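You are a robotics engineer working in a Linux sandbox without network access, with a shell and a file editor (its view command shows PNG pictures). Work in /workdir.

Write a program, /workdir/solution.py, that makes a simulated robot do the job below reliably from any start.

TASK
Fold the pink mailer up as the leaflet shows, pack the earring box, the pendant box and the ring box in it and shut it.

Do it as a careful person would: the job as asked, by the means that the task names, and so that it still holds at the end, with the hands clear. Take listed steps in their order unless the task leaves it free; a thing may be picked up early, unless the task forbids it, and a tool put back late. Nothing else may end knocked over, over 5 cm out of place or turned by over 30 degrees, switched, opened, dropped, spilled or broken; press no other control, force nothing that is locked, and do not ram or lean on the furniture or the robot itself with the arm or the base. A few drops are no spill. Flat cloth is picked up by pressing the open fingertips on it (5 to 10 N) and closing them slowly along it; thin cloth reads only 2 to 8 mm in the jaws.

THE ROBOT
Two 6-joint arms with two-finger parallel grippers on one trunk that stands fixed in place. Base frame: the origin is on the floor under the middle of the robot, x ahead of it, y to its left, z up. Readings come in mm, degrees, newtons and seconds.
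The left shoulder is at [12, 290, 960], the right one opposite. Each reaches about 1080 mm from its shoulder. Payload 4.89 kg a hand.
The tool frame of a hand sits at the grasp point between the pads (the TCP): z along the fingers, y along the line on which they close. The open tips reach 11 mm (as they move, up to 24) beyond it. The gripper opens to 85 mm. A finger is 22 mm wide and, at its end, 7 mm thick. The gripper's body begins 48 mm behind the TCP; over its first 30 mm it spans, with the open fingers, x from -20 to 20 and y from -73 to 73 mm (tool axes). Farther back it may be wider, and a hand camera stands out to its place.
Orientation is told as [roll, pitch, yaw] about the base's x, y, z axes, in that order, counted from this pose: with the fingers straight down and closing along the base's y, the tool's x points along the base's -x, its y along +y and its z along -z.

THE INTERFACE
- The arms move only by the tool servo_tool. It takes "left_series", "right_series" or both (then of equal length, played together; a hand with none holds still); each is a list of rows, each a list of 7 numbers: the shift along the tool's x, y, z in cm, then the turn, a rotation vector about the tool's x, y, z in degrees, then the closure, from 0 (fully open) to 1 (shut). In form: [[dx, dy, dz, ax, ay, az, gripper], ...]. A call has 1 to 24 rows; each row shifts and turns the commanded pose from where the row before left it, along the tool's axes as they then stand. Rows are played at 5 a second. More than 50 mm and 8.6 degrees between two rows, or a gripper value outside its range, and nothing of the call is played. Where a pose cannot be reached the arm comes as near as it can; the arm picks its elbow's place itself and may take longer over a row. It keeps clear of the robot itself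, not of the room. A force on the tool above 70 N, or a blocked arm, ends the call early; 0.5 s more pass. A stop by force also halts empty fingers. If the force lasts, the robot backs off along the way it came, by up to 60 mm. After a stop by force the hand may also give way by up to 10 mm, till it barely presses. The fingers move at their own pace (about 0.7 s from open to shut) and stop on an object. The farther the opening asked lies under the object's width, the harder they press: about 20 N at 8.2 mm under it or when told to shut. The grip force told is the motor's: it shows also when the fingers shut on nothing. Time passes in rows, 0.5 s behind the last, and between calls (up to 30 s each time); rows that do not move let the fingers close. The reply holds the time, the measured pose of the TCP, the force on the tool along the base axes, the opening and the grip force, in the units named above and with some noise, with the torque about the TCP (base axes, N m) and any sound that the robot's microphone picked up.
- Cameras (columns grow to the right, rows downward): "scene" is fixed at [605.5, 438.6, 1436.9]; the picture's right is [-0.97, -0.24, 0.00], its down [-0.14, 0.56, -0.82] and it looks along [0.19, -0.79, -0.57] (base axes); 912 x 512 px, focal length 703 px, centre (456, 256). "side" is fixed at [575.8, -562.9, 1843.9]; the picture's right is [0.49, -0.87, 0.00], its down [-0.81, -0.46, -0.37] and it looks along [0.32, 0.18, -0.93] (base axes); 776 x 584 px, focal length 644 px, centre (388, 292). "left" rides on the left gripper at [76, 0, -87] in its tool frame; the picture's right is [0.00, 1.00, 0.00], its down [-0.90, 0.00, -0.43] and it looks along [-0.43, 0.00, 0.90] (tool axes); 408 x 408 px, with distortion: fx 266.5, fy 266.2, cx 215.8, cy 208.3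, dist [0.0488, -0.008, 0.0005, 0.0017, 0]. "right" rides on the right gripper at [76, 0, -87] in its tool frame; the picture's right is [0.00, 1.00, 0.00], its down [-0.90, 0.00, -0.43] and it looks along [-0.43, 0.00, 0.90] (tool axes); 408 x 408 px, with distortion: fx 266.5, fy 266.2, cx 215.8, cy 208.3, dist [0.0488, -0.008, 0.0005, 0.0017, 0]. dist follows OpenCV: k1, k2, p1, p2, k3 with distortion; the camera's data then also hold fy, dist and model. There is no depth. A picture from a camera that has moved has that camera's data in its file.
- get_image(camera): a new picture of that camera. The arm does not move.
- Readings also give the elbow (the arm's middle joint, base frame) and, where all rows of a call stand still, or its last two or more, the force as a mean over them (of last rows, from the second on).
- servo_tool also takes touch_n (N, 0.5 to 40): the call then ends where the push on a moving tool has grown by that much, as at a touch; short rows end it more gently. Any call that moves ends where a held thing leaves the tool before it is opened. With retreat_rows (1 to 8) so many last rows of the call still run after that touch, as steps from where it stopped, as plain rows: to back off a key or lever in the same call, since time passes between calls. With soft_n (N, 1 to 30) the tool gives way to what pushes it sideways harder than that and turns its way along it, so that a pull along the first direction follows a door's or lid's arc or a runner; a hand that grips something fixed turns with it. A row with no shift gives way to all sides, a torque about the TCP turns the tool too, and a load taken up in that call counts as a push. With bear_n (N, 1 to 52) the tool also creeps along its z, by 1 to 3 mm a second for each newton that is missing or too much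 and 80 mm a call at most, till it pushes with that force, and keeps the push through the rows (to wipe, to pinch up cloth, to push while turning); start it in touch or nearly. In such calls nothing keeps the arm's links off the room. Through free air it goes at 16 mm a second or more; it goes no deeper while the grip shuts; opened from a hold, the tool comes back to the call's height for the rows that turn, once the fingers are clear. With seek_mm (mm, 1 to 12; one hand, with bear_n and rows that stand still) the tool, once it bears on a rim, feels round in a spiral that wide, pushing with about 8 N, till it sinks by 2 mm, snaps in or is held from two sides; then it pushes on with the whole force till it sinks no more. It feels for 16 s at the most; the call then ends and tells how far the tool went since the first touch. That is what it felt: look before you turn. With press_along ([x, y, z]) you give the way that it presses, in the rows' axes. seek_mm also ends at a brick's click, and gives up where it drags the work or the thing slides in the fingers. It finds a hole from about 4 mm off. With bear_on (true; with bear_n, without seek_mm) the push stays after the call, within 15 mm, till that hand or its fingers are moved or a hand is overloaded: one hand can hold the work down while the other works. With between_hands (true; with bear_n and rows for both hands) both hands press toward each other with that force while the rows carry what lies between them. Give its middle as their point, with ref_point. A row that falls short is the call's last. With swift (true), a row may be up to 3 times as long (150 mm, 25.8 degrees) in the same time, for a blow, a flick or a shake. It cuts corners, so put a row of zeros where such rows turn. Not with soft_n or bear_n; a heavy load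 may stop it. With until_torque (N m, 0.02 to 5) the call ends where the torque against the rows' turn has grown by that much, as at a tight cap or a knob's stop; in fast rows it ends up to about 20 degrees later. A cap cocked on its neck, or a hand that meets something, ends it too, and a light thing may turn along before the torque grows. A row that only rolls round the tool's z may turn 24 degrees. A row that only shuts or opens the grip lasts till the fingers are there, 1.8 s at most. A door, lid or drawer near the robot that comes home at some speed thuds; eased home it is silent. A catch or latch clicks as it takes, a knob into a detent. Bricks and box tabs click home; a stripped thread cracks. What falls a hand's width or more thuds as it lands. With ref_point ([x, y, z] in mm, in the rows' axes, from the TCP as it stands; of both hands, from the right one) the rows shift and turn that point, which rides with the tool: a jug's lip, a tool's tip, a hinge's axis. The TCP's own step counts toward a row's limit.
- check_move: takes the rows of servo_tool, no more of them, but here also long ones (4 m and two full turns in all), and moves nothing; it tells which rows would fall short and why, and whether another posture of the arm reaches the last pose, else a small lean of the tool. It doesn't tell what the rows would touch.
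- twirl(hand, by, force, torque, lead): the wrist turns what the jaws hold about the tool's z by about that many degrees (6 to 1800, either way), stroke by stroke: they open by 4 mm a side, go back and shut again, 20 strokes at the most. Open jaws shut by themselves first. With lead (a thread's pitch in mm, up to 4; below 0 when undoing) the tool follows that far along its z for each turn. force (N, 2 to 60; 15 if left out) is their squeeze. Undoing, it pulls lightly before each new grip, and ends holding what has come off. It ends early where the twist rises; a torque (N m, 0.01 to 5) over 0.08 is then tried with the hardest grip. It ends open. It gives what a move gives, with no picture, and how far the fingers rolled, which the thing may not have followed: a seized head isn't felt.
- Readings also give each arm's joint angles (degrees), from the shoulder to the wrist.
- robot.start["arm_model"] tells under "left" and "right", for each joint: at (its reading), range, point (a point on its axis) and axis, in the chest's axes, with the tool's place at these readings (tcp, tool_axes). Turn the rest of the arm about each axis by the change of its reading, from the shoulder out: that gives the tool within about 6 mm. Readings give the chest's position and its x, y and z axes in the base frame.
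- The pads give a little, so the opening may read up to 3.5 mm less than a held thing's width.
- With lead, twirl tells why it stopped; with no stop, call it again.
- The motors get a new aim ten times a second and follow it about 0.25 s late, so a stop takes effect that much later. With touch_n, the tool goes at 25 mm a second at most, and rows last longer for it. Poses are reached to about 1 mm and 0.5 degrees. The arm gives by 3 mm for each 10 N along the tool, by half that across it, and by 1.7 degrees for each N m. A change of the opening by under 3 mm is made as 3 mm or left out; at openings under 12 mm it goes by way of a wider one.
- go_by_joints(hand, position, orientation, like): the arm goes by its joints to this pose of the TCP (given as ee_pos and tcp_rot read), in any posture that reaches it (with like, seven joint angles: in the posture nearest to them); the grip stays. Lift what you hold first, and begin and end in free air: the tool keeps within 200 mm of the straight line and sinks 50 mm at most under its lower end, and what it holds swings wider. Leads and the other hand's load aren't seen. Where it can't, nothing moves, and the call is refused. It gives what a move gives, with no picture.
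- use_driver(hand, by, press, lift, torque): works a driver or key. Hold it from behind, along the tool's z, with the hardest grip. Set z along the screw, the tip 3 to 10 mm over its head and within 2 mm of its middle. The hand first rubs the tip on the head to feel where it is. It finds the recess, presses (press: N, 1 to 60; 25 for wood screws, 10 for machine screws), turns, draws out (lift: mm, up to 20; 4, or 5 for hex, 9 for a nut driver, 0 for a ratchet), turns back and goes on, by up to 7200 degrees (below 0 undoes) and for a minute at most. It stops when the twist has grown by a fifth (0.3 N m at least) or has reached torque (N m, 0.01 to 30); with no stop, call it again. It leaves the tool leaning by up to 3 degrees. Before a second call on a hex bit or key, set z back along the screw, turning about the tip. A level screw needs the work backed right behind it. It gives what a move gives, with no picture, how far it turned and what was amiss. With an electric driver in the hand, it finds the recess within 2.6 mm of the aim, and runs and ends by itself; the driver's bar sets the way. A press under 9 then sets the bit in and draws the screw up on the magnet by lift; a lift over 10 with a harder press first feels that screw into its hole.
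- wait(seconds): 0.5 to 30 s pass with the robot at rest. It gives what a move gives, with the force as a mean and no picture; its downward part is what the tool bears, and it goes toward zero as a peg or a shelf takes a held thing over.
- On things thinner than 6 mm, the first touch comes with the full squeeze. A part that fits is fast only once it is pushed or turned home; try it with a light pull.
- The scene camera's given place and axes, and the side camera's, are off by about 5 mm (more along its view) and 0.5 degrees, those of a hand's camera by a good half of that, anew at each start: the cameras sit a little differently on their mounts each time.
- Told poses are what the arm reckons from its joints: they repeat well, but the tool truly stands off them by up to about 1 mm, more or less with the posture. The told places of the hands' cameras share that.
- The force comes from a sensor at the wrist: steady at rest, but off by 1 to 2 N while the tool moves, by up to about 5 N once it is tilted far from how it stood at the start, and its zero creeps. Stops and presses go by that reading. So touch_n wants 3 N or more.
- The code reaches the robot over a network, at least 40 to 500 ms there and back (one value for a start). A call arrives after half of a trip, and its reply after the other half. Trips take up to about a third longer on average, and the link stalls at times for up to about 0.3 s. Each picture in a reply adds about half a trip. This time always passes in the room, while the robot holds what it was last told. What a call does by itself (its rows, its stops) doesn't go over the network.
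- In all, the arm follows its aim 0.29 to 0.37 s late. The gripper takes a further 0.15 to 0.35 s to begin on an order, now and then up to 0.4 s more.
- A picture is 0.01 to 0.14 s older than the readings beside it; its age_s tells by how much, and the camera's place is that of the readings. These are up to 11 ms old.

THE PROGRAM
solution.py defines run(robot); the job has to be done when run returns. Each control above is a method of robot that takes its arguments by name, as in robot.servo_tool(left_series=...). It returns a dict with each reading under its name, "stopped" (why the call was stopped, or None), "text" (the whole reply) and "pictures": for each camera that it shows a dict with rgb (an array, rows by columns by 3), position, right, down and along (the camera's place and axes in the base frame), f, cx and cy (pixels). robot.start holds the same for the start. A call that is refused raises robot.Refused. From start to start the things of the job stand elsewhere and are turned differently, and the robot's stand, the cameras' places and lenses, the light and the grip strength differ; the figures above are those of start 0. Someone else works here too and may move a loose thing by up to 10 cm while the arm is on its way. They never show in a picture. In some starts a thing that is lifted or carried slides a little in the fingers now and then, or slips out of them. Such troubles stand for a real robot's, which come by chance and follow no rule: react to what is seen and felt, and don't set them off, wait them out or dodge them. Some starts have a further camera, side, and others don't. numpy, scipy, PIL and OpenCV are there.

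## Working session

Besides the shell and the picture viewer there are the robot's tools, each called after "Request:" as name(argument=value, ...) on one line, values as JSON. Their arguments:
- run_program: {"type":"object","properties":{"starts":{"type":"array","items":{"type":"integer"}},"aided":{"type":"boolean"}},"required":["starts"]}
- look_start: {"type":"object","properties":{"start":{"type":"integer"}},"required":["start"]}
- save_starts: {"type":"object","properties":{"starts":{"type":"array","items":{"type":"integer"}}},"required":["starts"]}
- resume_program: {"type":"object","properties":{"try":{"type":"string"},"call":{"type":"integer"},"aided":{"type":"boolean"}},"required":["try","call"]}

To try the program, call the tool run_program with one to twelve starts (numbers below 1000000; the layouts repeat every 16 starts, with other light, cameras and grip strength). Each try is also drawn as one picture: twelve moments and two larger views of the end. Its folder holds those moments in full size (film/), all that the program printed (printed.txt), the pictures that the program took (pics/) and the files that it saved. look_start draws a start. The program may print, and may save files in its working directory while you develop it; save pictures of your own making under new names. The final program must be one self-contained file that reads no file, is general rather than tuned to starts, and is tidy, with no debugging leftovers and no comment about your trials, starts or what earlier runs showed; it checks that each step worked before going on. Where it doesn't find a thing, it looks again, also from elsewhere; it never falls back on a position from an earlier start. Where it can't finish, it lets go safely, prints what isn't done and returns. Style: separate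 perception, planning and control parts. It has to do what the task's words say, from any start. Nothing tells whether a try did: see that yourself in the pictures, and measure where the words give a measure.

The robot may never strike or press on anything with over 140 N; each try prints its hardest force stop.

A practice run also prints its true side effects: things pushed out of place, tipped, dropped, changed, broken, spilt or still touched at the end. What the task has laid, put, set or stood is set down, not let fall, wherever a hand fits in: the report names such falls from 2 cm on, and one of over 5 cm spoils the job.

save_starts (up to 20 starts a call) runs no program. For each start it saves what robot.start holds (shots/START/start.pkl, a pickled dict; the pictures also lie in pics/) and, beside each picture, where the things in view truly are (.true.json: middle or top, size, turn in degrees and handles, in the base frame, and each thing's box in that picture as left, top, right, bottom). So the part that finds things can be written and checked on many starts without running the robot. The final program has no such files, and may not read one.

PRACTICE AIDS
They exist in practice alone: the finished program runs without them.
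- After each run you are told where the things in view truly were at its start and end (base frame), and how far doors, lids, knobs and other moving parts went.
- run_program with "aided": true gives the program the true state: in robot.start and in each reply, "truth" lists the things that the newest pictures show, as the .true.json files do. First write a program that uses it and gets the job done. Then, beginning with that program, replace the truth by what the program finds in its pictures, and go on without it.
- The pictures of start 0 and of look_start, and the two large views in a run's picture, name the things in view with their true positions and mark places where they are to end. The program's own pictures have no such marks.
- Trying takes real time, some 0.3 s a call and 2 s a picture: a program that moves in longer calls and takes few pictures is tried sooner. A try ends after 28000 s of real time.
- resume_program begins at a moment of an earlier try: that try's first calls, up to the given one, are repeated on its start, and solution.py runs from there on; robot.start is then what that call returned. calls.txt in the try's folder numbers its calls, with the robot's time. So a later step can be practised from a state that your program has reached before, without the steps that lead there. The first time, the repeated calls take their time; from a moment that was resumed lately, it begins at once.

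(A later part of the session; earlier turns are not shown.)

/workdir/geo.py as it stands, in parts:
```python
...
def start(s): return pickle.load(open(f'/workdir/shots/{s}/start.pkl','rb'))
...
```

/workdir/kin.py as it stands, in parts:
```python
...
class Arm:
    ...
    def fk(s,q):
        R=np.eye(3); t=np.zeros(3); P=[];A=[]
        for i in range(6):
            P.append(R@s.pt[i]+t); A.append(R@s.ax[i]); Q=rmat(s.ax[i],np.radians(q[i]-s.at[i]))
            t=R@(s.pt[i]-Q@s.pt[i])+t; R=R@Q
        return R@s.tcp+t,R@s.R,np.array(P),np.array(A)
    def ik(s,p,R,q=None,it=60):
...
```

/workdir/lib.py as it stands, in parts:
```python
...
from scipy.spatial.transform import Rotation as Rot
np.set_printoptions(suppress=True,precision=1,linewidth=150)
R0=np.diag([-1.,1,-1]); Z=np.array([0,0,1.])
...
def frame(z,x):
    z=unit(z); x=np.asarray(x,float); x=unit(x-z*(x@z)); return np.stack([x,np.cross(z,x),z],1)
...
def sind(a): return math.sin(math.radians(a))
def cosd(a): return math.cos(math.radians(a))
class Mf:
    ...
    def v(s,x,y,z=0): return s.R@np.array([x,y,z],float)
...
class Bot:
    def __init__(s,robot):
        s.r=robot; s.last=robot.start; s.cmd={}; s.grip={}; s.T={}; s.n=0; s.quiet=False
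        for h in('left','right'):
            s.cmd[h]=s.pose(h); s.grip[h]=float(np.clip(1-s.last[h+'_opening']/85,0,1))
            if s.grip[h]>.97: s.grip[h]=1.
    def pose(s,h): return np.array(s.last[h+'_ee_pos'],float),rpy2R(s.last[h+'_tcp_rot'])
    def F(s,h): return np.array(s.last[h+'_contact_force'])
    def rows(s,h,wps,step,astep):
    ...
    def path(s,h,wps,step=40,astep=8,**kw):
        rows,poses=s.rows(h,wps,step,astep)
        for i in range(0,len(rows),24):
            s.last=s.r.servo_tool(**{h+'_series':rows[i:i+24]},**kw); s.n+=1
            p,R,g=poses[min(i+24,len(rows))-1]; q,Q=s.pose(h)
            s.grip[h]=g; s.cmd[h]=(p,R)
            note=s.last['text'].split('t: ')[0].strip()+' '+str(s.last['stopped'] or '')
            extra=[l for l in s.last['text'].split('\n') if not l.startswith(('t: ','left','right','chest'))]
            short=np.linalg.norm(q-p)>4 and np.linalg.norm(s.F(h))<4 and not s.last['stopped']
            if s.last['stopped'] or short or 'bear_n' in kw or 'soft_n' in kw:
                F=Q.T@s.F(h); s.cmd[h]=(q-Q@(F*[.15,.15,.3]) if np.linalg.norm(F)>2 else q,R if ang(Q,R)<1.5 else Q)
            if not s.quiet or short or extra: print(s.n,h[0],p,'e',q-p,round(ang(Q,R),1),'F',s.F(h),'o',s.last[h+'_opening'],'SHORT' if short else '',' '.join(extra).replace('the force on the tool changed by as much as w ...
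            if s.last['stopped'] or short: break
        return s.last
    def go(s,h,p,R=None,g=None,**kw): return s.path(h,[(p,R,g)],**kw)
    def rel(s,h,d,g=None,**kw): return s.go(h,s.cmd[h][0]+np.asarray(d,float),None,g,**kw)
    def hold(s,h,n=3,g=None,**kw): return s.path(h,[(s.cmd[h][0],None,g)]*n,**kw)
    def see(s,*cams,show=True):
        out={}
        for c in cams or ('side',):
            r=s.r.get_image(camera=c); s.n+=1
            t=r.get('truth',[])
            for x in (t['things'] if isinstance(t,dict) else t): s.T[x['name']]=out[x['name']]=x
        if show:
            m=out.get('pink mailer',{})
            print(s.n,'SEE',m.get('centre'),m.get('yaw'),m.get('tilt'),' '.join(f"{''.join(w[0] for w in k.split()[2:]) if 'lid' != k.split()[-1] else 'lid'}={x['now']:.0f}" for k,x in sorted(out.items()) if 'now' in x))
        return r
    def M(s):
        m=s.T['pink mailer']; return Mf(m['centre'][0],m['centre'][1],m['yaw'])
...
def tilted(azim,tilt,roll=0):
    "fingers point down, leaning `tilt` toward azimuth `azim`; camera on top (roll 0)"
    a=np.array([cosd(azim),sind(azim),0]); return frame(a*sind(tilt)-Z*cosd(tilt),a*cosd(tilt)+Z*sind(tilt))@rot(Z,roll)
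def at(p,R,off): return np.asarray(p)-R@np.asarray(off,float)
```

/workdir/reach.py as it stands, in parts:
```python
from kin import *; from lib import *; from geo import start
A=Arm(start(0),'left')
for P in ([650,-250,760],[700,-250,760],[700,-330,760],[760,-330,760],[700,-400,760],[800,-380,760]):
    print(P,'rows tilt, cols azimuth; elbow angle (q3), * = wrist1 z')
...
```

View /workdir/pics/a.png

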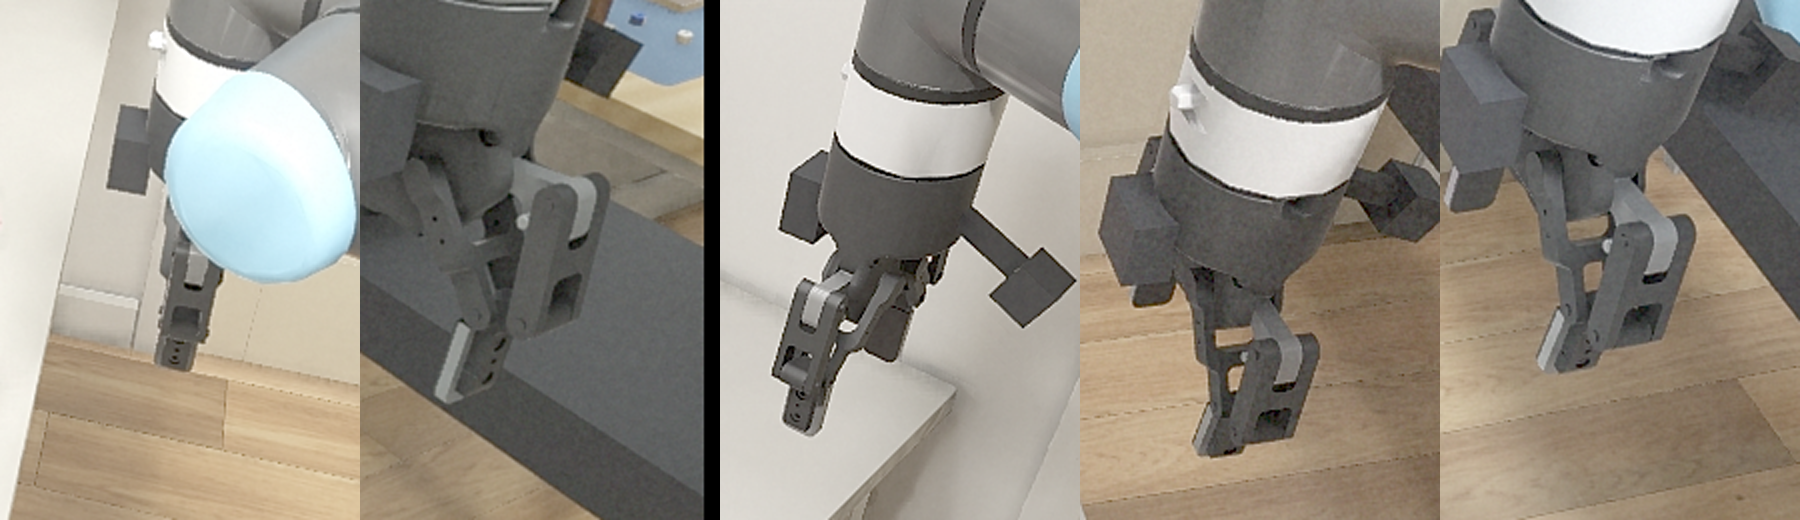

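```bash
cd /workdir
cat >> kin.py <<'E'
def tipz(g):
    y=50.2-42.7*g-13.2
    return 10.2+np.sqrt(57.5**2-y*y)-44.0
def hand_spheres(g):
    "x,y,z,r in the tool frame"
    w=42.7*(1-g); t=tipz(g); S=[]
    ky=63-6*g; kz=-90+24*g
    for s in(-1,1):
        for x in(-7,0,7):
            for z in(4,12,20,28,34): S.append((x,s*(w+4),t-z,4.5))
        S+=[(0,s*(w+5),t-24,11),(0,s*(w+10),t-38,14),(0,s*(w+18),t-51,15)]
        a=np.array([0,s*(w+18),t-51]); b=np.array([0,s*(ky-8),kz])
        S+=[(*(a+(b-a)*k),16) for k in(.5,1)]
        S+=[(x,s*(w+13)/2,(t-45-78)/2,11) for x in(-9,9)]
    S+=[(0,0,-85,30),(0,0,-110,40),(0,0,-135,42),(0,0,-165,42),(0,0,-200,44),(0,0,-242,48),(0,0,-270,46)]
    S+=[(82,0,-100,24),(58,0,-115,13),(-45,0,-100,20),(-45,0,-122,20)]
    return np.array(S,float)
def hand_world(p,R,g):
    S=hand_spheres(g); return np.c_[S[:,:3]@R.T+p,S[:,3]]
def gap(A,B): return (np.linalg.norm(A[:,None,:3]-B[None,:,:3],axis=2)-A[:,None,3]-B[None,:,3]).min()
def arm_spheres(arm,q):
    x,Q,P,A=arm.fk(q); S=[]
    W=x-242*Q[:,2]
    for a,b,r in((P[2],P[3],48),(P[3],P[4],48),(P[4],W,48),(P[3]+(P[3]-P[4])*.3,P[3],48),(P[4]+(P[4]-W)*.3,P[4],46)):
        n=int(np.linalg.norm(a-b)/30)+1; S+=[(*(a+(b-a)*k/n),r) for k in range(n+1)]
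    return np.array(S)
E
python3 - <<'E'
s=open('lib.py').read()
s=s.replace("np.set_printoptions","from kin import *\nimport pickle\nnp.set_printoptions",1)
s=s.replace("s.quiet=False\n","s.quiet=False\n        st=robot.start if 'arm_model' in robot.start else pickle.load(open('/workdir/shots/0/start.pkl','rb')); s.arm={h:Arm(st,h) for h in('left','right')}; s.mingap=3\n")
s=s.replace("        rows,poses=s.rows(h,wps,step,astep)\n","        rows,poses=s.rows(h,wps,step,astep); s.check(h,poses)\n")
s=s.replace("    def go(s,h,p,","""    def q(s,h): return np.array(s.last[h+'_joint angles'])[[0,1,3,4,5,6]]
    def check(s,h,poses):
        o='left' if h=='right' else 'right'; O=np.vstack([hand_world(*s.pose(o),s.grip[o]),arm_spheres(s.arm[o],s.q(o))]); q=s.q(h)
        for i,(p,R,g) in enumerate(poses):
            q,e=s.arm[h].ik(p,R,q); A=arm_spheres(s.arm[h],q); d=gap(np.vstack([hand_world(p,R,g),A]),O)
            if e>2: raise RuntimeError(f'IK {h} row {i} {p} {q} {e}')
            if d<s.mingap: raise RuntimeError(f'gap {h} row {i} {p} {d}')
    def press(s,h,pt,R,tip,n,g=None):
        s.go(h,at(pt+30*Z,R,tip),R,g); s.go(h,at(pt+6*Z,R,tip)); s.go(h,at(pt-8*Z,R,tip),touch_n=4)
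        s.hold(h,4,bear_n=n,bear_on=True,press_along=[float(x) for x in R.T@-Z])
    def drag(s,M,N,h='right',n=12):
        R=frame(-Z,-M.ey); s.go(h,M(0,0,60),R,0); s.go(h,M(0,0,20)); s.go(h,M(0,0,0),touch_n=4)
        z=s.cmd[h][0][2]-.3*n; s.go(h,M(0,0,z-740)); s.go(h,N(0,0,z-740),frame(-Z,-N.ey),step=8,astep=2); s.rel(h,[0,0,60])
    def go(s,h,p,""")
open('lib.py','w').write(s)
E
cat > solution.py <<'E'
import sys,os; sys.path.insert(0,'/workdir')
from lib import *
def run(robot):
    b=Bot(robot); b.see('side'); M=b.M(); b.quiet=True
    b.drag(M,Mf(700,-330,-90)); b.go('right',[600,-480,900],R0,1); b.see('side'); M=b.M()
    RL=tilted(-70,50)
    b.go('left',[600,-100,950],tilted(-90,0),1)
    b.press('left',M(-45,0,3),RL,[-11,0,23.3],20)
    X=55; tip=[0,0,23]
    def P(a,r,off=0):
        d=M.v(0,-cosd(a),sind(a)); n=M.v(0,sind(a),cosd(a)); R=frame(-d,M.ex)
        return at(M(X,-49,1.5)+d*r+n*off,R,tip),R
    b.go('right',*P(60,120),.7); b.go('right',*P(0,80),.7); b.go('right',*P(0,35),.7)
    for a in (15,30,45,60,75,90,105,120):
        b.path('right',[(*P(c,35,11.5),.7) for c in range(0 if a==15 else a-15,a+1,5)],step=10); b.hold('right',6); F1=b.F('right'); b.see('right')
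        b.path('right',[(*P(a,35,-5),0)]); b.hold('right',6); print(a,'F',M.R.T@(F1-b.F('right'))); b.see('right')
        b.path('right',[(*P(a,35,11.5),.7)]); b.hold('right',3)
    b.path('right',[(*P(120,35,-5),0)]); b.go('right',*P(120,70,-5)); b.see('right')
    robot.wait(seconds=20); b.see('right')
E

```

```text
(no output)
```

Request:
resume_program(try="runs/004_start0", call=22, aided=true)

```text
start 0: the program crashed; ended at 56 s after 15 calls; force stops 0; side effects: mailer is still touched; picture: runs/009_start0/film.png
truly, at the start (base frame, mm): pink mailer middle [824.0, -364.0, 741.0], turned -86.0 degrees; earring box middle [960.0, -184.0, 750.0], turned 140.0 degrees; pink mailer inside top [828.0, -364.0, 743.0], turned -86.0 degrees; pendant box middle [887.0, -96.0, 749.0], turned 177.0 degrees; ring box middle [795.0, -104.0, 752.0], turned 12.0 degrees; polish jar middle [755.0, 15.0, 760.0], turned -90.0 degrees; cleaner bottle middle [755.0, -42.0, 773.0], turned -90.0 degrees; pink mailer front wall middle [751.0, -370.0, 741.0], turned to 0.0 degrees (shut 90.0, open 0.0); pink mailer right front ear middle [760.0, -470.0, 741.0], turned to -0.0 degrees (shut 90.0, open 0.0); pink mailer left front ear middle [744.0, -269.0, 741.0], turned to -0.0 degrees (shut 90.0, open 0.0); wax stick middle [813.0, 15.0, 763.0], turned -90.0 degrees; ear back tin middle [817.0, -42.0, 760.0], turned -90.0 degrees; dusting brush middle [865.0, 15.0, 772.0], turned -90.0 degrees; pink mailer right outer wall middle [832.0, -472.0, 741.0], turned to -0.0 degrees (shut 90.0, open 0.0); pink mailer left outer wall middle [815.0, -257.0, 741.0], turned to -0.0 degrees (shut 90.0, open 0.0); pink mailer right wall top middle [834.0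, -499.0, 741.0], turned to -0.0 degrees (shut 90.0, open 0.0)
truly, at the end (base frame, mm): pink mailer middle [722.0, -340.0, 741.0], turned -91.0 degrees; earring box middle [960.0, -184.0, 750.0], turned 140.0 degrees; pink mailer inside top [726.0, -340.0, 743.0], turned -91.0 degrees; pendant box middle [887.0, -96.0, 749.0], turned 177.0 degrees; ring box middle [795.0, -104.0, 752.0], turned 12.0 degrees; pink mailer left outer wall middle [724.0, -233.0, 742.0], turned to 0.2 degrees (shut 90.0, open 0.0); pink mailer left wall top middle [725.0, -205.0, 742.0], turned to -0.0 degrees (shut 90.0, open 0.0); pink mailer left front ear middle [653.0, -238.0, 742.0], turned to 0.5 degrees (shut 90.0, open 0.0); pink mailer front wall middle [649.0, -338.0, 742.0], turned to 0.2 degrees (shut 90.0, open 0.0); pink mailer left back ear middle [796.0, -241.0, 742.0], turned to 0.5 degrees (shut 90.0, open 0.0); pink mailer back wall middle [795.0, -342.0, 741.0], turned to 0.0 degrees (shut 90.0, open 0.0); pink mailer left inner wall middle [726.0, -179.0, 742.0], turned to -0.0 degrees (shut 90.0, open 0.0); pink mailer right front ear middle [648.0, -439.0, 742.0], turned to 0.0 degrees (shut 90.0, open 0.0); pink mailer left lid wing middle [869.0, -255.0, 742.0], turned to 0.2 degrees (shut 90.0, open 0.0); pink mailer lid middle [866.0, -344.0, 742.0], turned to 0.0 degrees (shut 90.0, open 0.0); pink mailer right outer wall middle [719.0, -448.0, 742.0], turned to 0.2 degrees (shut 90.0, open 0.0)
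truly, parts that move: pink mailer front wall turns from 90 (shut) to 0 (open) degrees: 0 at the start, 0 to 0.2 on the way, 0.2 at the end; pink mailer right front ear turns from 90 (shut) to 0 (open) degrees: -0 at the start, -0 to -0 on the way, 0 at the end; pink mailer left front ear turns from 90 (shut) to 0 (open) degrees: -0 at the start, -0 to 0.5 on the way, 0.5 at the end; pink mailer right outer wall turns from 90 (shut) to 0 (open) degrees: -0 at the start, -0 to 0.3 on the way, 0.2 at the end; pink mailer left outer wall turns from 90 (shut) to 0 (open) degrees: -0 at the start, -0 to 0.2 on the way, 0.2 at the end; pink mailer right wall top turns from 90 (shut) to 0 (open) degrees: -0 at the start, -0 to -0 on the way, -0 at the end; pink mailer back wall turns from 90 (shut) to 0 (open) degrees: 0 at the start, 0 to 0 on the way, 0 at the end; pink mailer left wall top turns from 90 (shut) to 0 (open) degrees: -0 at the start, -0 to -0 on the way, -0 at the end
1 SEE [767.0, -352.0, 741.0] -89.0 0 bw=0 fw=0 lbe=0 lfe=0 liw=-0 low=0 lwt=-0 rbe=0 rfe=0 row=0 rwt=-0
4 r [ 767. -352.  740.] e [-0.9  0.  13.5] 0.6 F [ 0.6 -0.8  0.8] o 85.1  stopped in row 1 (right hand): TOUCH
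9 SEE [722.0, -340.0, 741.0] -91.0 0 bw=0 fw=0 lfe=0 low=0 rbe=1 rfe=0 riw=-0 rlw=0 row=0 rwt=-0
13 l [ 719.1 -284.9  758.4] e [-0.2  0.2  8. ] 0.1 F [-0.5  0.1  3.4] o 0.0  stopped in row 1 (left hand): TOUCH
Traceback (most recent call last):
  File "solution.py", line 13, in run
    b.go('right',*P(60,120),.7); b.go('right',*P(0,80),.7); b.go('right',*P(0,35),.7)
                                 ~~~~^^^^^^^^^^^^^^^^^^^^^
  File "/workdir/lib.py", line 71, in go
    def go(s,h,p,R=None,g=None,**kw): return s.path(h,[(p,R,g)],**kw)
                                             ~~~~~~^^^^^^^^^^^^^^^^^^
  File "/workdir/lib.py", line 45, in path
    rows,poses=s.rows(h,wps,step,astep); s.check(h,poses)
                                         ~~~~~~~^^^^^^^^^
  File "/workdir/lib.py", line 63, in check
    if e>2: raise RuntimeError(f'IK {h} row {i} {p} {q} {e}')
            ^^^^^^^^^^^^^^^^^^^^^^^^^^^^^^^^^^^^^^^^^^^^^^^^^
RuntimeError: IK right row 5 [ 576.9 -392.5  772.5] [-21.7  73.  135.3 273.   70.1 -95.6] 63.00856733603441
```

```bash
cd /workdir; cat > solution.py <<'E'
import sys,os; sys.path.insert(0,'/workdir')
from lib import *
def run(robot):
    b=Bot(robot); b.see('side'); M=b.M(); b.quiet=True
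    for g,n,st,dx in((0,4,8,-50),(0,20,8,50),(0,12,2,-50),(1,12,8,50),(1,4,8,-50)):
        R=frame(-Z,-M.ey); b.go('right',M(0,0,40),R,g); b.hold('right'); b.go('right',M(0,0,0),touch_n=3)
        b.rel('right',[0,0,-.3*n]); b.hold('right',3); F0=b.F('right'); b.rel('right',[dx,0,0],step=st); print(g,n,st,dx,F0,b.F('right')); b.rel('right',[0,0,30]); b.see('right'); M=b.M()
    for i in range(2): b.drag(M,Mf(695,-330,-90)); b.see('right'); M=b.M()
    b.go('right',[600,-480,900],R0,1)
    RL=tilted(-70,50)
    b.go('left',[600,-100,950],tilted(-90,0),1)
    b.press('left',M(-45,0,3),RL,[-11,0,23.3],20)
    X=60; tip=[-11,0,23.3]; R=tilted(0,45,180)
    def P(a,r,off=0):
        d=M.v(0,-cosd(a),sind(a)); n=M.v(0,sind(a),cosd(a))
        return at(M(X,-49,1.5)+d*r+n*off,R,tip),R
    b.go('right',*P(30,140),1); b.go('right',*P(0,90,-20)); b.go('right',*P(0,40,-20))
    for a in (30,45,60,75,90,105,120):
        b.path('right',[P(c,38,-1.5) for c in range(0,a+1,5)],step=10); b.hold('right',6); F1=b.F('right'); b.see('right')
        b.path('right',[P(c,38,-1.5) for c in range(a,-11,-10)],step=20); b.hold('right',6); print(a,'F',M.R.T@(F1-b.F('right'))); b.see('right')
    robot.wait(seconds=20); b.see('right')
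E

```

```text
(no output)
```

Request:
resume_program(try="runs/004_start0", call=22, aided=true)

```text
start 0: the program ran to its end; ended at 218 s after 110 calls; force stops 0; side effects: mailer is still touched; picture: runs/010_start0/film.png
truly, at the start (base frame, mm): pink mailer middle [824.0, -364.0, 741.0], turned -86.0 degrees; earring box middle [960.0, -184.0, 750.0], turned 140.0 degrees; pink mailer inside top [828.0, -364.0, 743.0], turned -86.0 degrees; pendant box middle [887.0, -96.0, 749.0], turned 177.0 degrees; ring box middle [795.0, -104.0, 752.0], turned 12.0 degrees; polish jar middle [755.0, 15.0, 760.0], turned -90.0 degrees; cleaner bottle middle [755.0, -42.0, 773.0], turned -90.0 degrees; pink mailer front wall middle [751.0, -370.0, 741.0], turned to 0.0 degrees (shut 90.0, open 0.0); pink mailer right front ear middle [760.0, -470.0, 741.0], turned to -0.0 degrees (shut 90.0, open 0.0); pink mailer left front ear middle [744.0, -269.0, 741.0], turned to -0.0 degrees (shut 90.0, open 0.0); wax stick middle [813.0, 15.0, 763.0], turned -90.0 degrees; ear back tin middle [817.0, -42.0, 760.0], turned -90.0 degrees; dusting brush middle [865.0, 15.0, 772.0], turned -90.0 degrees; pink mailer right outer wall middle [832.0, -472.0, 741.0], turned to -0.0 degrees (shut 90.0, open 0.0); pink mailer left outer wall middle [815.0, -257.0, 741.0], turned to -0.0 degrees (shut 90.0, open 0.0); pink mailer right wall top middle [834.0, -499.0, 741.0], turned to -0.0 degrees (shut 90.0, open 0.0)
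truly, at the end (base frame, mm): pink mailer middle [718.0, -331.0, 741.0], turned -75.0 degrees; earring box middle [960.0, -184.0, 750.0], turned 140.0 degrees; pink mailer inside top [722.0, -330.0, 743.0], turned -75.0 degrees; pendant box middle [887.0, -96.0, 749.0], turned 177.0 degrees; ring box middle [795.0, -104.0, 752.0], turned 12.0 degrees; pink mailer left outer wall middle [690.0, -227.0, 742.0], turned to 0.9 degrees (shut 90.0, open 0.0); pink mailer front wall middle [652.0, -349.0, 754.0], turned to 32.0 degrees (shut 90.0, open 0.0); pink mailer left front ear middle [626.0, -251.0, 753.0], turned to -1.3 degrees (shut 90.0, open 0.0); pink mailer left wall top middle [683.0, -201.0, 742.0], turned to -0.0 degrees (shut 90.0, open 0.0); pink mailer left back ear middle [761.0, -215.0, 742.0], turned to 0.7 degrees (shut 90.0, open 0.0); pink mailer back wall middle [789.0, -312.0, 742.0], turned to 0.1 degrees (shut 90.0, open 0.0); pink mailer left inner wall middle [676.0, -175.0, 743.0], turned to -0.0 degrees (shut 90.0, open 0.0); pink mailer right front ear middle [679.0, -446.0, 754.0], turned to 0.5 degrees (shut 90.0, open 0.0); pink mailer left lid wing middle [836.0, -208.0, 742.0], turned to 0.3 degrees (shut 90.0, open 0.0); pink mailer lid middle [858.0, -294.0, 742.0], turned to -0.2 degrees (shut 90.0, open 0.0); pink mailer right outer wall middle [746.0, -435.0, 742.0], turned to 1.1 degrees (shut 90.0, open 0.0)
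truly, parts that move: pink mailer front wall turns from 90 (shut) to 0 (open) degrees: 0 at the start, 0 to 73.6 on the way, 32 at the end; pink mailer right front ear turns from 90 (shut) to 0 (open) degrees: -0 at the start, -0 to 0.5 on the way, 0.5 at the end; pink mailer left front ear turns from 90 (shut) to 0 (open) degrees: -0 at the start, -2.7 to 0.6 on the way, -1.3 at the end; pink mailer right outer wall turns from 90 (shut) to 0 (open) degrees: -0 at the start, -0 to 1.1 on the way, 1.1 at the end; pink mailer left outer wall turns from 90 (shut) to 0 (open) degrees: -0 at the start, -0 to 0.9 on the way, 0.9 at the end; pink mailer right wall top turns from 90 (shut) to 0 (open) degrees: -0 at the start, -0.1 to -0 on the way, -0.1 at the end; pink mailer back wall turns from 90 (shut) to 0 (open) degrees: 0 at the start, 0 to 0.1 on the way, 0.1 at the end; pink mailer left wall top turns from 90 (shut) to 0 (open) degrees: -0 at the start, -0 to -0 on the way, -0 at the end
2  1.8] o 0.0  stopped in row 1 (right hand): TOUCH
1 4 8 -50 [ 0.1 -0.6  4.1] [ 1.1 -0.9  3.2]
42 SEE [758.0, -351.0, 742.0] -92.0 0 bw=-0 fw=0 lbe=1 lfe=1 low=0 lwt=-0 rbe=1 rfe=0 riw=-0 row=0 rwt=-0
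45 r [ 758. -351.  740.] e [ 0.   0.2 13.5] 0.4 F [0.  0.5 2.9] o 85.1  stopped in row 1 (right hand): TOUCH
49 SEE [714.0, -340.0, 741.0] -92.0 0 bw=0 fw=0 lbe=1 lfe=1 liw=-0 low=0 lwt=-0 rbe=1 rfe=0 row=0 rwt=-0
52 r [ 714. -340.  740.] e [ 0.3  0.  13.4] 0.4 F [0.1 0.3 1.2] o 85.1  stopped in row 1 (right hand): TOUCH
56 SEE [700.0, -334.0, 742.0] -92.0 0 bw=0 fw=0 lbe=1 lfe=1 low=0 lwt=-0 lid=0 rbe=1 rfe=0 row=0 rwt=-0
61 l [ 697.9 -278.9  758.4] e [0.3 0.1 8. ] 0.2 F [-0.3  1.4  1.7] o 0.0  stopped in row 1 (left hand): TOUCH
68 SEE [701.0, -335.0, 741.0] -91.0 0 bw=0 fw=30 lbe=1 lfe=0 liw=-0 low=0 lwt=-0 rfe=0 riw=-0 row=0 rwt=-0
30 F [ 0.4 -1.6 -4.3]
71 SEE [701.0, -335.0, 741.0] -91.0 0 bw=0 fw=13 lbe=1 lfe=0 liw=-0 llw=0 low=0 lwt=-0 rfe=0 row=0 rwt=-0
74 SEE [702.0, -335.0, 741.0] -91.0 0 bw=0 fw=41 lbe=1 lfe=0 liw=-0 low=0 lwt=-0 rfe=0 riw=-0 row=0 rwt=-0
45 F [ 1.4 -2.1 -3.7]
77 SEE [702.0, -335.0, 741.0] -91.0 0 bw=0 fw=20 lbe=1 lfe=0 liw=-0 llw=0 low=0 lwt=-0 rfe=0 row=0 rwt=-0
80 SEE [703.0, -335.0, 741.0] -90.0 0 bw=0 fw=52 lbe=1 lfe=0 liw=-0 low=0 lwt=-0 rfe=0 riw=-0 row=0 rwt=-0
60 F [ 2.2 -2.1 -3.7]
83 SEE [703.0, -335.0, 741.0] -90.0 0 bw=0 fw=26 lbe=1 lfe=0 liw=-0 llw=0 low=0 lwt=-0 rfe=0 row=0 rwt=-0
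86 SEE [704.0, -335.0, 741.0] -89.0 0 bw=0 fw=64 lbe=1 lfe=0 liw=-0 low=0 lwt=-0 rfe=0 riw=-0 row=0 rwt=-0
75 F [ 2.5 -4.  -1.9]
89 SEE [704.0, -335.0, 741.0] -89.0 0 bw=0 fw=33 lbe=1 lfe=0 liw=-0 llw=0 low=0 lwt=-0 rfe=0 row=0 rwt=-0
92 SEE [707.0, -334.0, 741.0] -87.0 0 bw=0 fw=71 lbe=1 lfe=0 liw=-0 low=0 lwt=-0 rfe=0 riw=-0 row=0 rwt=-0
90 F [ 1.9 -5.  -1.5]
95 SEE [707.0, -334.0, 741.0] -87.0 0 bw=0 fw=38 lbe=1 lfe=0 liw=-0 llw=0 low=0 lwt=-0 rfe=0 row=0 rwt=-0
98 SEE [711.0, -333.0, 741.0] -83.0 0 bw=0 fw=74 lbe=1 lfe=-3 liw=-0 low=0 lwt=-0 rfe=0 riw=-0 row=0 rwt=-0
105 F [ 1.9 -5.5  0.3]
101 SEE [711.0, -333.0, 741.0] -83.0 0 bw=0 fw=41 lbe=1 lfe=-1 liw=-0 llw=0 low=0 lwt=-0 lid=-0 rfe=0 row=0
105 SEE [719.0, -330.0, 741.0] -75.0 0 bw=0 fw=26 lbe=1 lfe=-1 liw=-0 llw=0 low=1 lwt=-0 rfe=0 row=1 rwt=-0
120 F [-0.5 -0.7  0.5]
108 SEE [719.0, -331.0, 741.0] -75.0 0 bw=0 fw=32 lbe=1 lfe=-1 liw=-0 llw=0 low=1 lwt=-0 lid=-0 rfe=0 row=1
109 SEE [718.0, -331.0, 741.0] -75.0 0 bw=0 fw=32 lbe=1 lfe=-1 liw=-0 llw=0 low=1 lwt=-0 lid=-0 rfe=0 row=1
```

```bash
cd /workdir; grep -v TOUCH $(ls -d runs/* | tail -1)/printed.txt | sed 's/ [a-z]*=-\?0\b//g' | cut -c1-150
```

```text
1 SEE [767.0, -352.0, 741.0] -89.0 0
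0 4 8 -50 [ 0.5 -0.6  3.1] [ 2.3 -0.9  3.2]
9 SEE [741.0, -352.0, 741.0] -91.0 0
0 20 8 50 [-3.1 -0.7 12.2] [-5.1 -0.7 14.4]
17 SEE [786.0, -352.0, 742.0] -92.0 0 lbe=1 lfe=1 rbe=1
0 12 2 -50 [-0.9 -2.5  8.5] [ 2.8 -0.9  7.3]
26 SEE [742.0, -351.0, 742.0] -92.0 0 lbe=1 lfe=1 rbe=1
1 12 8 50 [-2.1 -1.1  9.1] [-4.2 -0.3 12.1]
34 SEE [776.0, -351.0, 742.0] -92.0 0 lbe=1 lfe=1 rbe=1
1 4 8 -50 [ 0.1 -0.6  4.1] [ 1.1 -0.9  3.2]
42 SEE [758.0, -351.0, 742.0] -92.0 0 lbe=1 lfe=1 rbe=1
49 SEE [714.0, -340.0, 741.0] -92.0 0 lbe=1 lfe=1 rbe=1
56 SEE [700.0, -334.0, 742.0] -92.0 0 lbe=1 lfe=1 rbe=1
68 SEE [701.0, -335.0, 741.0] -91.0 0 fw=30 lbe=1
30 F [ 0.4 -1.6 -4.3]
71 SEE [701.0, -335.0, 741.0] -91.0 0 fw=13 lbe=1
74 SEE [702.0, -335.0, 741.0] -91.0 0 fw=41 lbe=1
45 F [ 1.4 -2.1 -3.7]
77 SEE [702.0, -335.0, 741.0] -91.0 0 fw=20 lbe=1
80 SEE [703.0, -335.0, 741.0] -90.0 0 fw=52 lbe=1
60 F [ 2.2 -2.1 -3.7]
83 SEE [703.0, -335.0, 741.0] -90.0 0 fw=26 lbe=1
86 SEE [704.0, -335.0, 741.0] -89.0 0 fw=64 lbe=1
75 F [ 2.5 -4.  -1.9]
89 SEE [704.0, -335.0, 741.0] -89.0 0 fw=33 lbe=1
92 SEE [707.0, -334.0, 741.0] -87.0 0 fw=71 lbe=1
90 F [ 1.9 -5.  -1.5]
95 SEE [707.0, -334.0, 741.0] -87.0 0 fw=38 lbe=1
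98 SEE [711.0, -333.0, 741.0] -83.0 0 fw=74 lbe=1 lfe=-3
105 F [ 1.9 -5.5  0.3]
101 SEE [711.0, -333.0, 741.0] -83.0 0 fw=41 lbe=1 lfe=-1
105 SEE [719.0, -330.0, 741.0] -75.0 0 fw=26 lbe=1 lfe=-1 low=1 row=1
120 F [-0.5 -0.7  0.5]
108 SEE [719.0, -331.0, 741.0] -75.0 0 fw=32 lbe=1 lfe=-1 low=1 row=1
109 SEE [718.0, -331.0, 741.0] -75.0 0 fw=32 lbe=1 lfe=-1 low=1 row=1
```

```bash
cd /workdir
cat > reach.py <<'E'
from kin import *; from lib import *; from geo import start
A=Arm(start(0),'right')
for P in ([580,-350,742],[630,-350,742],[580,-600,742],[630,-600,742]):
    print(P,'rows tilt, cols azimuth; j4/j5')
    print('    ',' '.join(f'{a:8d}' for a in range(75,-76,-15)))
    for t in (60,70,80,90):
        row=[]
        for a in range(75,-76,-15):
            R=tilted(a,t)@rot(Z,180)
            q,e=A.ik(np.array(P,float),R,[0,50,120,230,90,0])
            row.append(f'{q[3]:3.0f}/{q[4]:4.0f}' if e<1 else '       -')
        print(f'{t:4d}',' '.join(row))
E
python3 reach.py
```

```text
[580, -350, 742] rows tilt, cols azimuth; j4/j5
           75       60       45       30       15        0      -15      -30      -45      -60      -75
  60 138/  34 173/  30 212/  32 242/  42 257/  59 261/  79 257/ 101 245/ 121 226/ 137 199/ 147 163/ 150
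  70 123/  27 166/  21 223/  22 257/  34 272/  53        - 270/ 103 259/ 126 240/ 144 210/ 156 158/ 160
  80 101/  23 145/  12 239/  13 273/  28        -        -        - 271/ 129 256/ 149 228/ 165 145/ 169
  90 263/ -21 273/  -8        -        -        -        -        -        - 272/ 151 263/ 169        -
[630, -350, 742] rows tilt, cols azimuth; j4/j5
           75       60       45       30       15        0      -15      -30      -45      -60      -75
  60 137/  33 173/  30 210/  34 235/  45 248/  61 252/  81 248/ 102 238/ 121 221/ 136 195/ 146 160/ 150
  70 124/  25 171/  20 223/  24 250/  38 263/  57 266/  80 262/ 103 251/ 125 235/ 143 207/ 156 158/ 160
  80 100/  20 160/  11 242/  16 266/  32        -        - 273/ 104 264/ 128 250/ 148 225/ 164 149/ 170
  90 256/ -17 265/  -4        -        -        -        -        -        - 266/ 149 257/ 167        -
[580, -600, 742] rows tilt, cols azimuth; j4/j5
           75       60       45       30       15        0      -15      -30      -45      -60      -75
  60 100/  46 118/  38 145/  32 183/  30 219/  35 243/  47 254/  65 256/  85 250/ 106 238/ 125 218/ 139
  70  86/  43 103/  33 132/  24 183/  20 233/  25 258/  40 269/  61 270/  85 264/ 109 251/ 130 232/ 147
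  80  71/  40  84/  29 108/  18 177/  10 251/  17 273/  35        -        -        - 264/ 133 248/ 153
  90        - 252/ -28 262/ -16 271/  -2        -        -        -        -        -        - 267/ 155
[630, -600, 742] rows tilt, cols azimuth; j4/j5
           75       60       45       30       15        0      -15      -30      -45      -60      -75
  60  99/  44 120/  36 150/  31 187/  31 219/  38 238/  51 247/  69 247/  89 241/ 109 229/ 127 210/ 140
  70  84/  40 105/  30 140/  22 194/  21 234/  30 253/  46 261/  66 261/  89 255/ 112 243/ 132 223/ 148
  80  67/  37  83/  26 116/  15 206/  11 252/  23 267/  42        - 273/  89 266/ 113 256/ 135 240/ 154
  90        - 247/ -24 256/ -11 265/   4        -        -        -        -        - 268/ 136 259/ 156
```

```bash
cd /workdir; python3 - <<'E'
s=open('lib.py').read()
s=s.replace("def drag(s,M,N,h='right',n=12):","def drag(s,M,N,h='right',n=20):").replace("step=8,astep=2); s.rel","step=4,astep=1.5); s.rel")
s=s.replace("for k,x in sorted(out.items()) if 'now' in x)","for k,x in sorted(out.items()) if 'now' in x and abs(x['now'])>1.5)")
s=s.replace("if not s.quiet or short or extra:","if not s.quiet or short or (extra and not (len(extra)==1 and 'as much as was asked' in extra[0])):")
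open('lib.py','w').write(s)
E
cat > solution.py <<'E'
import sys,os; sys.path.insert(0,'/workdir')
from lib import *
def run(robot):
    b=Bot(robot); b.see('side'); M=b.M(); b.quiet=True
    for i in range(2): b.drag(M,Mf(697,-450,-90)); b.see('right'); M=b.M()
    def P(a,r,off=0,X=30):
        d=M.v(0,-cosd(a),sind(a)); n=M.v(0,sind(a),cosd(a)); R=frame(-d,-M.ex)
        return at(M(X,-49,1.5)+d*r+n*off,R,[0,0,23.3]),R
    b.go('right',*P(90,120),.3); p,R=P(30,20); b.go('right',p-M.ey*70+Z*50,R); b.go('right',p-M.ey*70); b.go('right',p,step=20); b.see('right')
    b.hold('right',1,1); b.hold('right',3); print(b.last['right_opening'],b.last['right_grip_force'],b.F('right')); b.see('right')
    a0=30
    for a in (60,90,105,120,135,143):
        b.path('right',[P(c,20) for c in np.linspace(a0,a,int((a-a0)/5)+2)],step=10); b.hold('right',3); print(a,b.F('right'),b.last['right_torque'],b.last['right_opening']); b.see('right')
        a0=a*.65
        b.path('right',[P(c,20) for c in np.linspace(a,a0,int((a-a0)/5)+2)],step=10); b.hold('right',1,.4); b.hold('right',3); b.see('right')
        robot.wait(seconds=10); b.see('right'); M=b.M()
        if a<143: b.hold('right',1,1); b.hold('right',2)
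    b.go('right',*P(a0,100))
    for i in range(4): robot.wait(seconds=30); b.see('side')
E

```

```text
(no output)
```

Request:
resume_program(try="runs/004_start0", call=22, aided=true)

```text
start 0: the program crashed; ended at 190 s after 79 calls; force stops 0; side effects: none; picture: runs/011_start0/film.png
truly, at the start (base frame, mm): pink mailer middle [824.0, -364.0, 741.0], turned -86.0 degrees; earring box middle [960.0, -184.0, 750.0], turned 140.0 degrees; pink mailer inside top [828.0, -364.0, 743.0], turned -86.0 degrees; pendant box middle [887.0, -96.0, 749.0], turned 177.0 degrees; ring box middle [795.0, -104.0, 752.0], turned 12.0 degrees; polish jar middle [755.0, 15.0, 760.0], turned -90.0 degrees; cleaner bottle middle [755.0, -42.0, 773.0], turned -90.0 degrees; pink mailer front wall middle [751.0, -370.0, 741.0], turned to 0.0 degrees (shut 90.0, open 0.0); pink mailer right front ear middle [760.0, -470.0, 741.0], turned to -0.0 degrees (shut 90.0, open 0.0); pink mailer left front ear middle [744.0, -269.0, 741.0], turned to -0.0 degrees (shut 90.0, open 0.0); wax stick middle [813.0, 15.0, 763.0], turned -90.0 degrees; ear back tin middle [817.0, -42.0, 760.0], turned -90.0 degrees; dusting brush middle [865.0, 15.0, 772.0], turned -90.0 degrees; pink mailer right outer wall middle [832.0, -472.0, 741.0], turned to -0.0 degrees (shut 90.0, open 0.0); pink mailer left outer wall middle [815.0, -257.0, 741.0], turned to -0.0 degrees (shut 90.0, open 0.0); pink mailer right wall top middle [834.0, -499.0, 741.0], turned to -0.0 degrees (shut 90.0, open 0.0)
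truly, at the end (base frame, mm): pink mailer middle [779.0, -435.0, 742.0], turned -87.0 degrees; earring box middle [960.0, -184.0, 750.0], turned 140.0 degrees; pink mailer inside top [783.0, -435.0, 743.0], turned -87.0 degrees; pendant box middle [887.0, -96.0, 749.0], turned 177.0 degrees; ring box middle [795.0, -104.0, 752.0], turned 12.0 degrees; pink mailer front wall middle [708.0, -439.0, 750.0], turned to 22.4 degrees (shut 90.0, open 0.0); pink mailer right front ear middle [714.0, -539.0, 750.0], turned to 0.4 degrees (shut 90.0, open 0.0); pink mailer right outer wall middle [784.0, -543.0, 742.0], turned to 0.1 degrees (shut 90.0, open 0.0); pink mailer right wall top middle [786.0, -570.0, 742.0], turned to 0.0 degrees (shut 90.0, open 0.0); pink mailer back wall middle [852.0, -432.0, 742.0], turned to -0.2 degrees (shut 90.0, open 0.0); pink mailer left front ear middle [704.0, -338.0, 750.0], turned to 0.5 degrees (shut 90.0, open 0.0); pink mailer right back ear middle [855.0, -532.0, 742.0], turned to 0.6 degrees (shut 90.0, open 0.0); pink mailer right inner wall middle [787.0, -596.0, 742.0], turned to 0.0 degrees (shut 90.0, open 0.0); pink mailer left outer wall middle [774.0, -328.0, 742.0], turned to 0.4 degrees (shut 90.0, open 0.0); pink mailer left wall top middle [772.0, -301.0, 742.0], turned to -0.1 degrees (shut 90.0, open 0.0); pink mailer left back ear middle [846.0, -331.0, 742.0], turned to 0.7 degrees (shut 90.0, open 0.0)
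truly, parts that move: pink mailer front wall turns from 90 (shut) to 0 (open) degrees: 0 at the start, 0 to 59.3 on the way, 22.4 at the end; pink mailer right front ear turns from 90 (shut) to 0 (open) degrees: -0 at the start, -0 to 0.4 on the way, 0.4 at the end; pink mailer left front ear turns from 90 (shut) to 0 (open) degrees: -0 at the start, -0 to 0.6 on the way, 0.5 at the end; pink mailer right outer wall turns from 90 (shut) to 0 (open) degrees: -0 at the start, -0 to 0.3 on the way, 0.1 at the end; pink mailer left outer wall turns from 90 (shut) to 0 (open) degrees: -0 at the start, -0 to 0.6 on the way, 0.4 at the end; pink mailer right wall top turns from 90 (shut) to 0 (open) degrees: -0 at the start, -0 to -0 on the way, 0 at the end; pink mailer back wall turns from 90 (shut) to 0 (open) degrees: 0 at the start, -0.3 to 2.7 on the way, -0.2 at the end; pink mailer left wall top turns from 90 (shut) to 0 (open) degrees: -0 at the start, -0.1 to -0 on the way, -0.1 at the end
1 SEE [767.0, -352.0, 741.0] -89.0 0 
9 SEE [714.0, -416.0, 741.0] -85.0 0 
16 SEE [703.0, -436.0, 741.0] -87.0 0 
19 r [ 548.3 -474.1  763.1] e [-0.5  0.6 41.6] 0.6 F [ 2.5 -0.5  0.1] o 59.1 SHORT 
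21 SEE [703.0, -436.0, 741.0] -87.0 0 
6.7 19.5 [ 1.3 -1.1  1.9]
24 SEE [716.0, -435.0, 744.0] -87.0 3 bw=3 fw=14
60 [0.3 1.2 4.4] [-0.02, -0.47, 0.03] 6.7
27 SEE [716.0, -436.0, 741.0] -87.0 0 fw=46
31 SEE [714.0, -436.0, 741.0] -87.0 0 fw=22
32 SEE [714.0, -436.0, 741.0] -87.0 0 fw=22
90 [-4.6 -1.6 16.7] [-0.03, -0.39, -0.08] 10.1
37 SEE [735.0, -436.0, 741.0] -87.0 0 fw=59
41 SEE [734.0, -436.0, 742.0] -87.0 0 fw=30
42 SEE [734.0, -436.0, 742.0] -87.0 0 fw=30
45 r [ 697.8 -467.9  783.3] e [-0.5 -0.3  0.1] 0.3 F [-0.2 -0.7  1. ] o 0.0  stopped in row 12 (right hand): the held thing left the tool
105 [ 0.2 -0.7  1.1] [0.09, 0.0, -0.05] 0.0
47 SEE [779.0, -435.0, 742.0] -87.0 0 fw=22
51 SEE [779.0, -435.0, 742.0] -87.0 0 fw=22
52 SEE [779.0, -435.0, 742.0] -87.0 0 fw=22
120 [-0.3 -0.9  0. ] [0.09, 0.01, -0.08] 0.0
57 SEE [779.0, -435.0, 742.0] -87.0 0 fw=22
61 SEE [779.0, -435.0, 742.0] -87.0 0 fw=22
62 SEE [779.0, -435.0, 742.0] -87.0 0 fw=22
135 [-0.1 -0.2  0.8] [-0.02, -0.02, -0.07] 0.0
67 SEE [779.0, -435.0, 742.0] -87.0 0 fw=22
71 SEE [779.0, -435.0, 742.0] -87.0 0 fw=22
72 SEE [779.0, -435.0, 742.0] -87.0 0 fw=22
Traceback (most recent call last):
  File "solution.py", line 13, in run
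    b.path('right',[P(c,20) for c in np.linspace(a0,a,int((a-a0)/5)+2)],step=10); b.hold('right',3); print(a,b.F('right'),b.last['right_torque'],b.last['right_opening']); b.see('right')
    ~~~~~~^^^^^^^^^^^^^^^^^^^^^^^^^^^^^^^^^^^^^^^^^^^^^^^^^^^^^^^^^^^^^^^^^^^^^^
  File "/workdir/lib.py", line 45, in path
    rows,poses=s.rows(h,wps,step,astep); s.check(h,poses)
                                         ~~~~~~~^^^^^^^^^
  File "/workdir/lib.py", line 63, in check
    if e>2: raise RuntimeError(f'IK {h} row {i} {p} {q} {e}')
            ^^^^^^^^^^^^^^^^^^^^^^^^^^^^^^^^^^^^^^^^^^^^^^^^^
RuntimeError: IK right row 12 [ 766.2 -465.7  767.6] [-10.9  92.5   2.   30.  101.   81.4] 100.27596553755401
```

```bash
cd /workdir; head -12 $(ls -d runs/* | tail -1)/printed.txt | cut -c1-150
```

```text
1 SEE [767.0, -352.0, 741.0] -89.0 0 
9 SEE [714.0, -416.0, 741.0] -85.0 0 
16 SEE [703.0, -436.0, 741.0] -87.0 0 
19 r [ 548.3 -474.1  763.1] e [-0.5  0.6 41.6] 0.6 F [ 2.5 -0.5  0.1] o 59.1 SHORT 
21 SEE [703.0, -436.0, 741.0] -87.0 0 
6.7 19.5 [ 1.3 -1.1  1.9]
24 SEE [716.0, -435.0, 744.0] -87.0 3 bw=3 fw=14
60 [0.3 1.2 4.4] [-0.02, -0.47, 0.03] 6.7
27 SEE [716.0, -436.0, 741.0] -87.0 0 fw=46
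31 SEE [714.0, -436.0, 741.0] -87.0 0 fw=22
32 SEE [714.0, -436.0, 741.0] -87.0 0 fw=22
90 [-4.6 -1.6 16.7] [-0.03, -0.39, -0.08] 10.1
```

```bash
cd /workdir
cat >> lib.py <<'E'
def contact(pt,n,R,tz=23.3):
    "TCP such that the shut tip's foremost corner along n touches the plane at pt"
    C=np.array([[x,y,tz] for x in(-11,11) for y in(-7.5,7.5)])@R.T; d=C@n; w=np.exp((d-d.max())/2); c=w@C/w.sum()
    return pt-c-n*(d.max()-c@n)
E
cat > solution.py <<'E'
import sys,os; sys.path.insert(0,'/workdir')
from lib import *
def run(robot):
    b=Bot(robot); b.see('side'); M=b.M(); b.quiet=True
    for i in range(2): b.drag(M,Mf(697,-330,-90)); b.see('right'); M=b.M()
    b.go('right',[600,-480,900],R0,1)
    RL=tilted(-75,45)
    b.go('left',[600,-100,950],tilted(-90,0),1)
    b.press('left',M(0,25,3),RL,[-11,0,23.3],35); print('held',b.n)
    X=35; R=tilted(25,45,180)
    def P(a,r,off=-1.5):
        d=M.v(0,-cosd(a),sind(a)); n=M.v(0,sind(a),cosd(a))
        return contact(M(X,-49,1.5)+d*r+n*off,n,R),R
    b.go('right',*P(30,140),1); b.go('right',*P(0,90,-20)); b.go('right',*P(0,40,-20))
    a0=0
    for a in (90,110,125,140,155,170):
        b.path('right',[P(c,37) for c in range(a0,a+1,5)],step=10); b.hold('right',3); F1=b.F('right'); b.see('right')
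        a0=int(a*.4)//5*5
        b.path('right',[P(c,37) for c in range(a,a0-1,-10)],step=20); b.hold('right',3); print(a,'F',M.R.T@(F1-b.F('right'))); b.see('right'); M=b.M()
    robot.wait(seconds=30); b.see('right')
    robot.wait(seconds=30); b.see('right')
E

```

```text
(no output)
```

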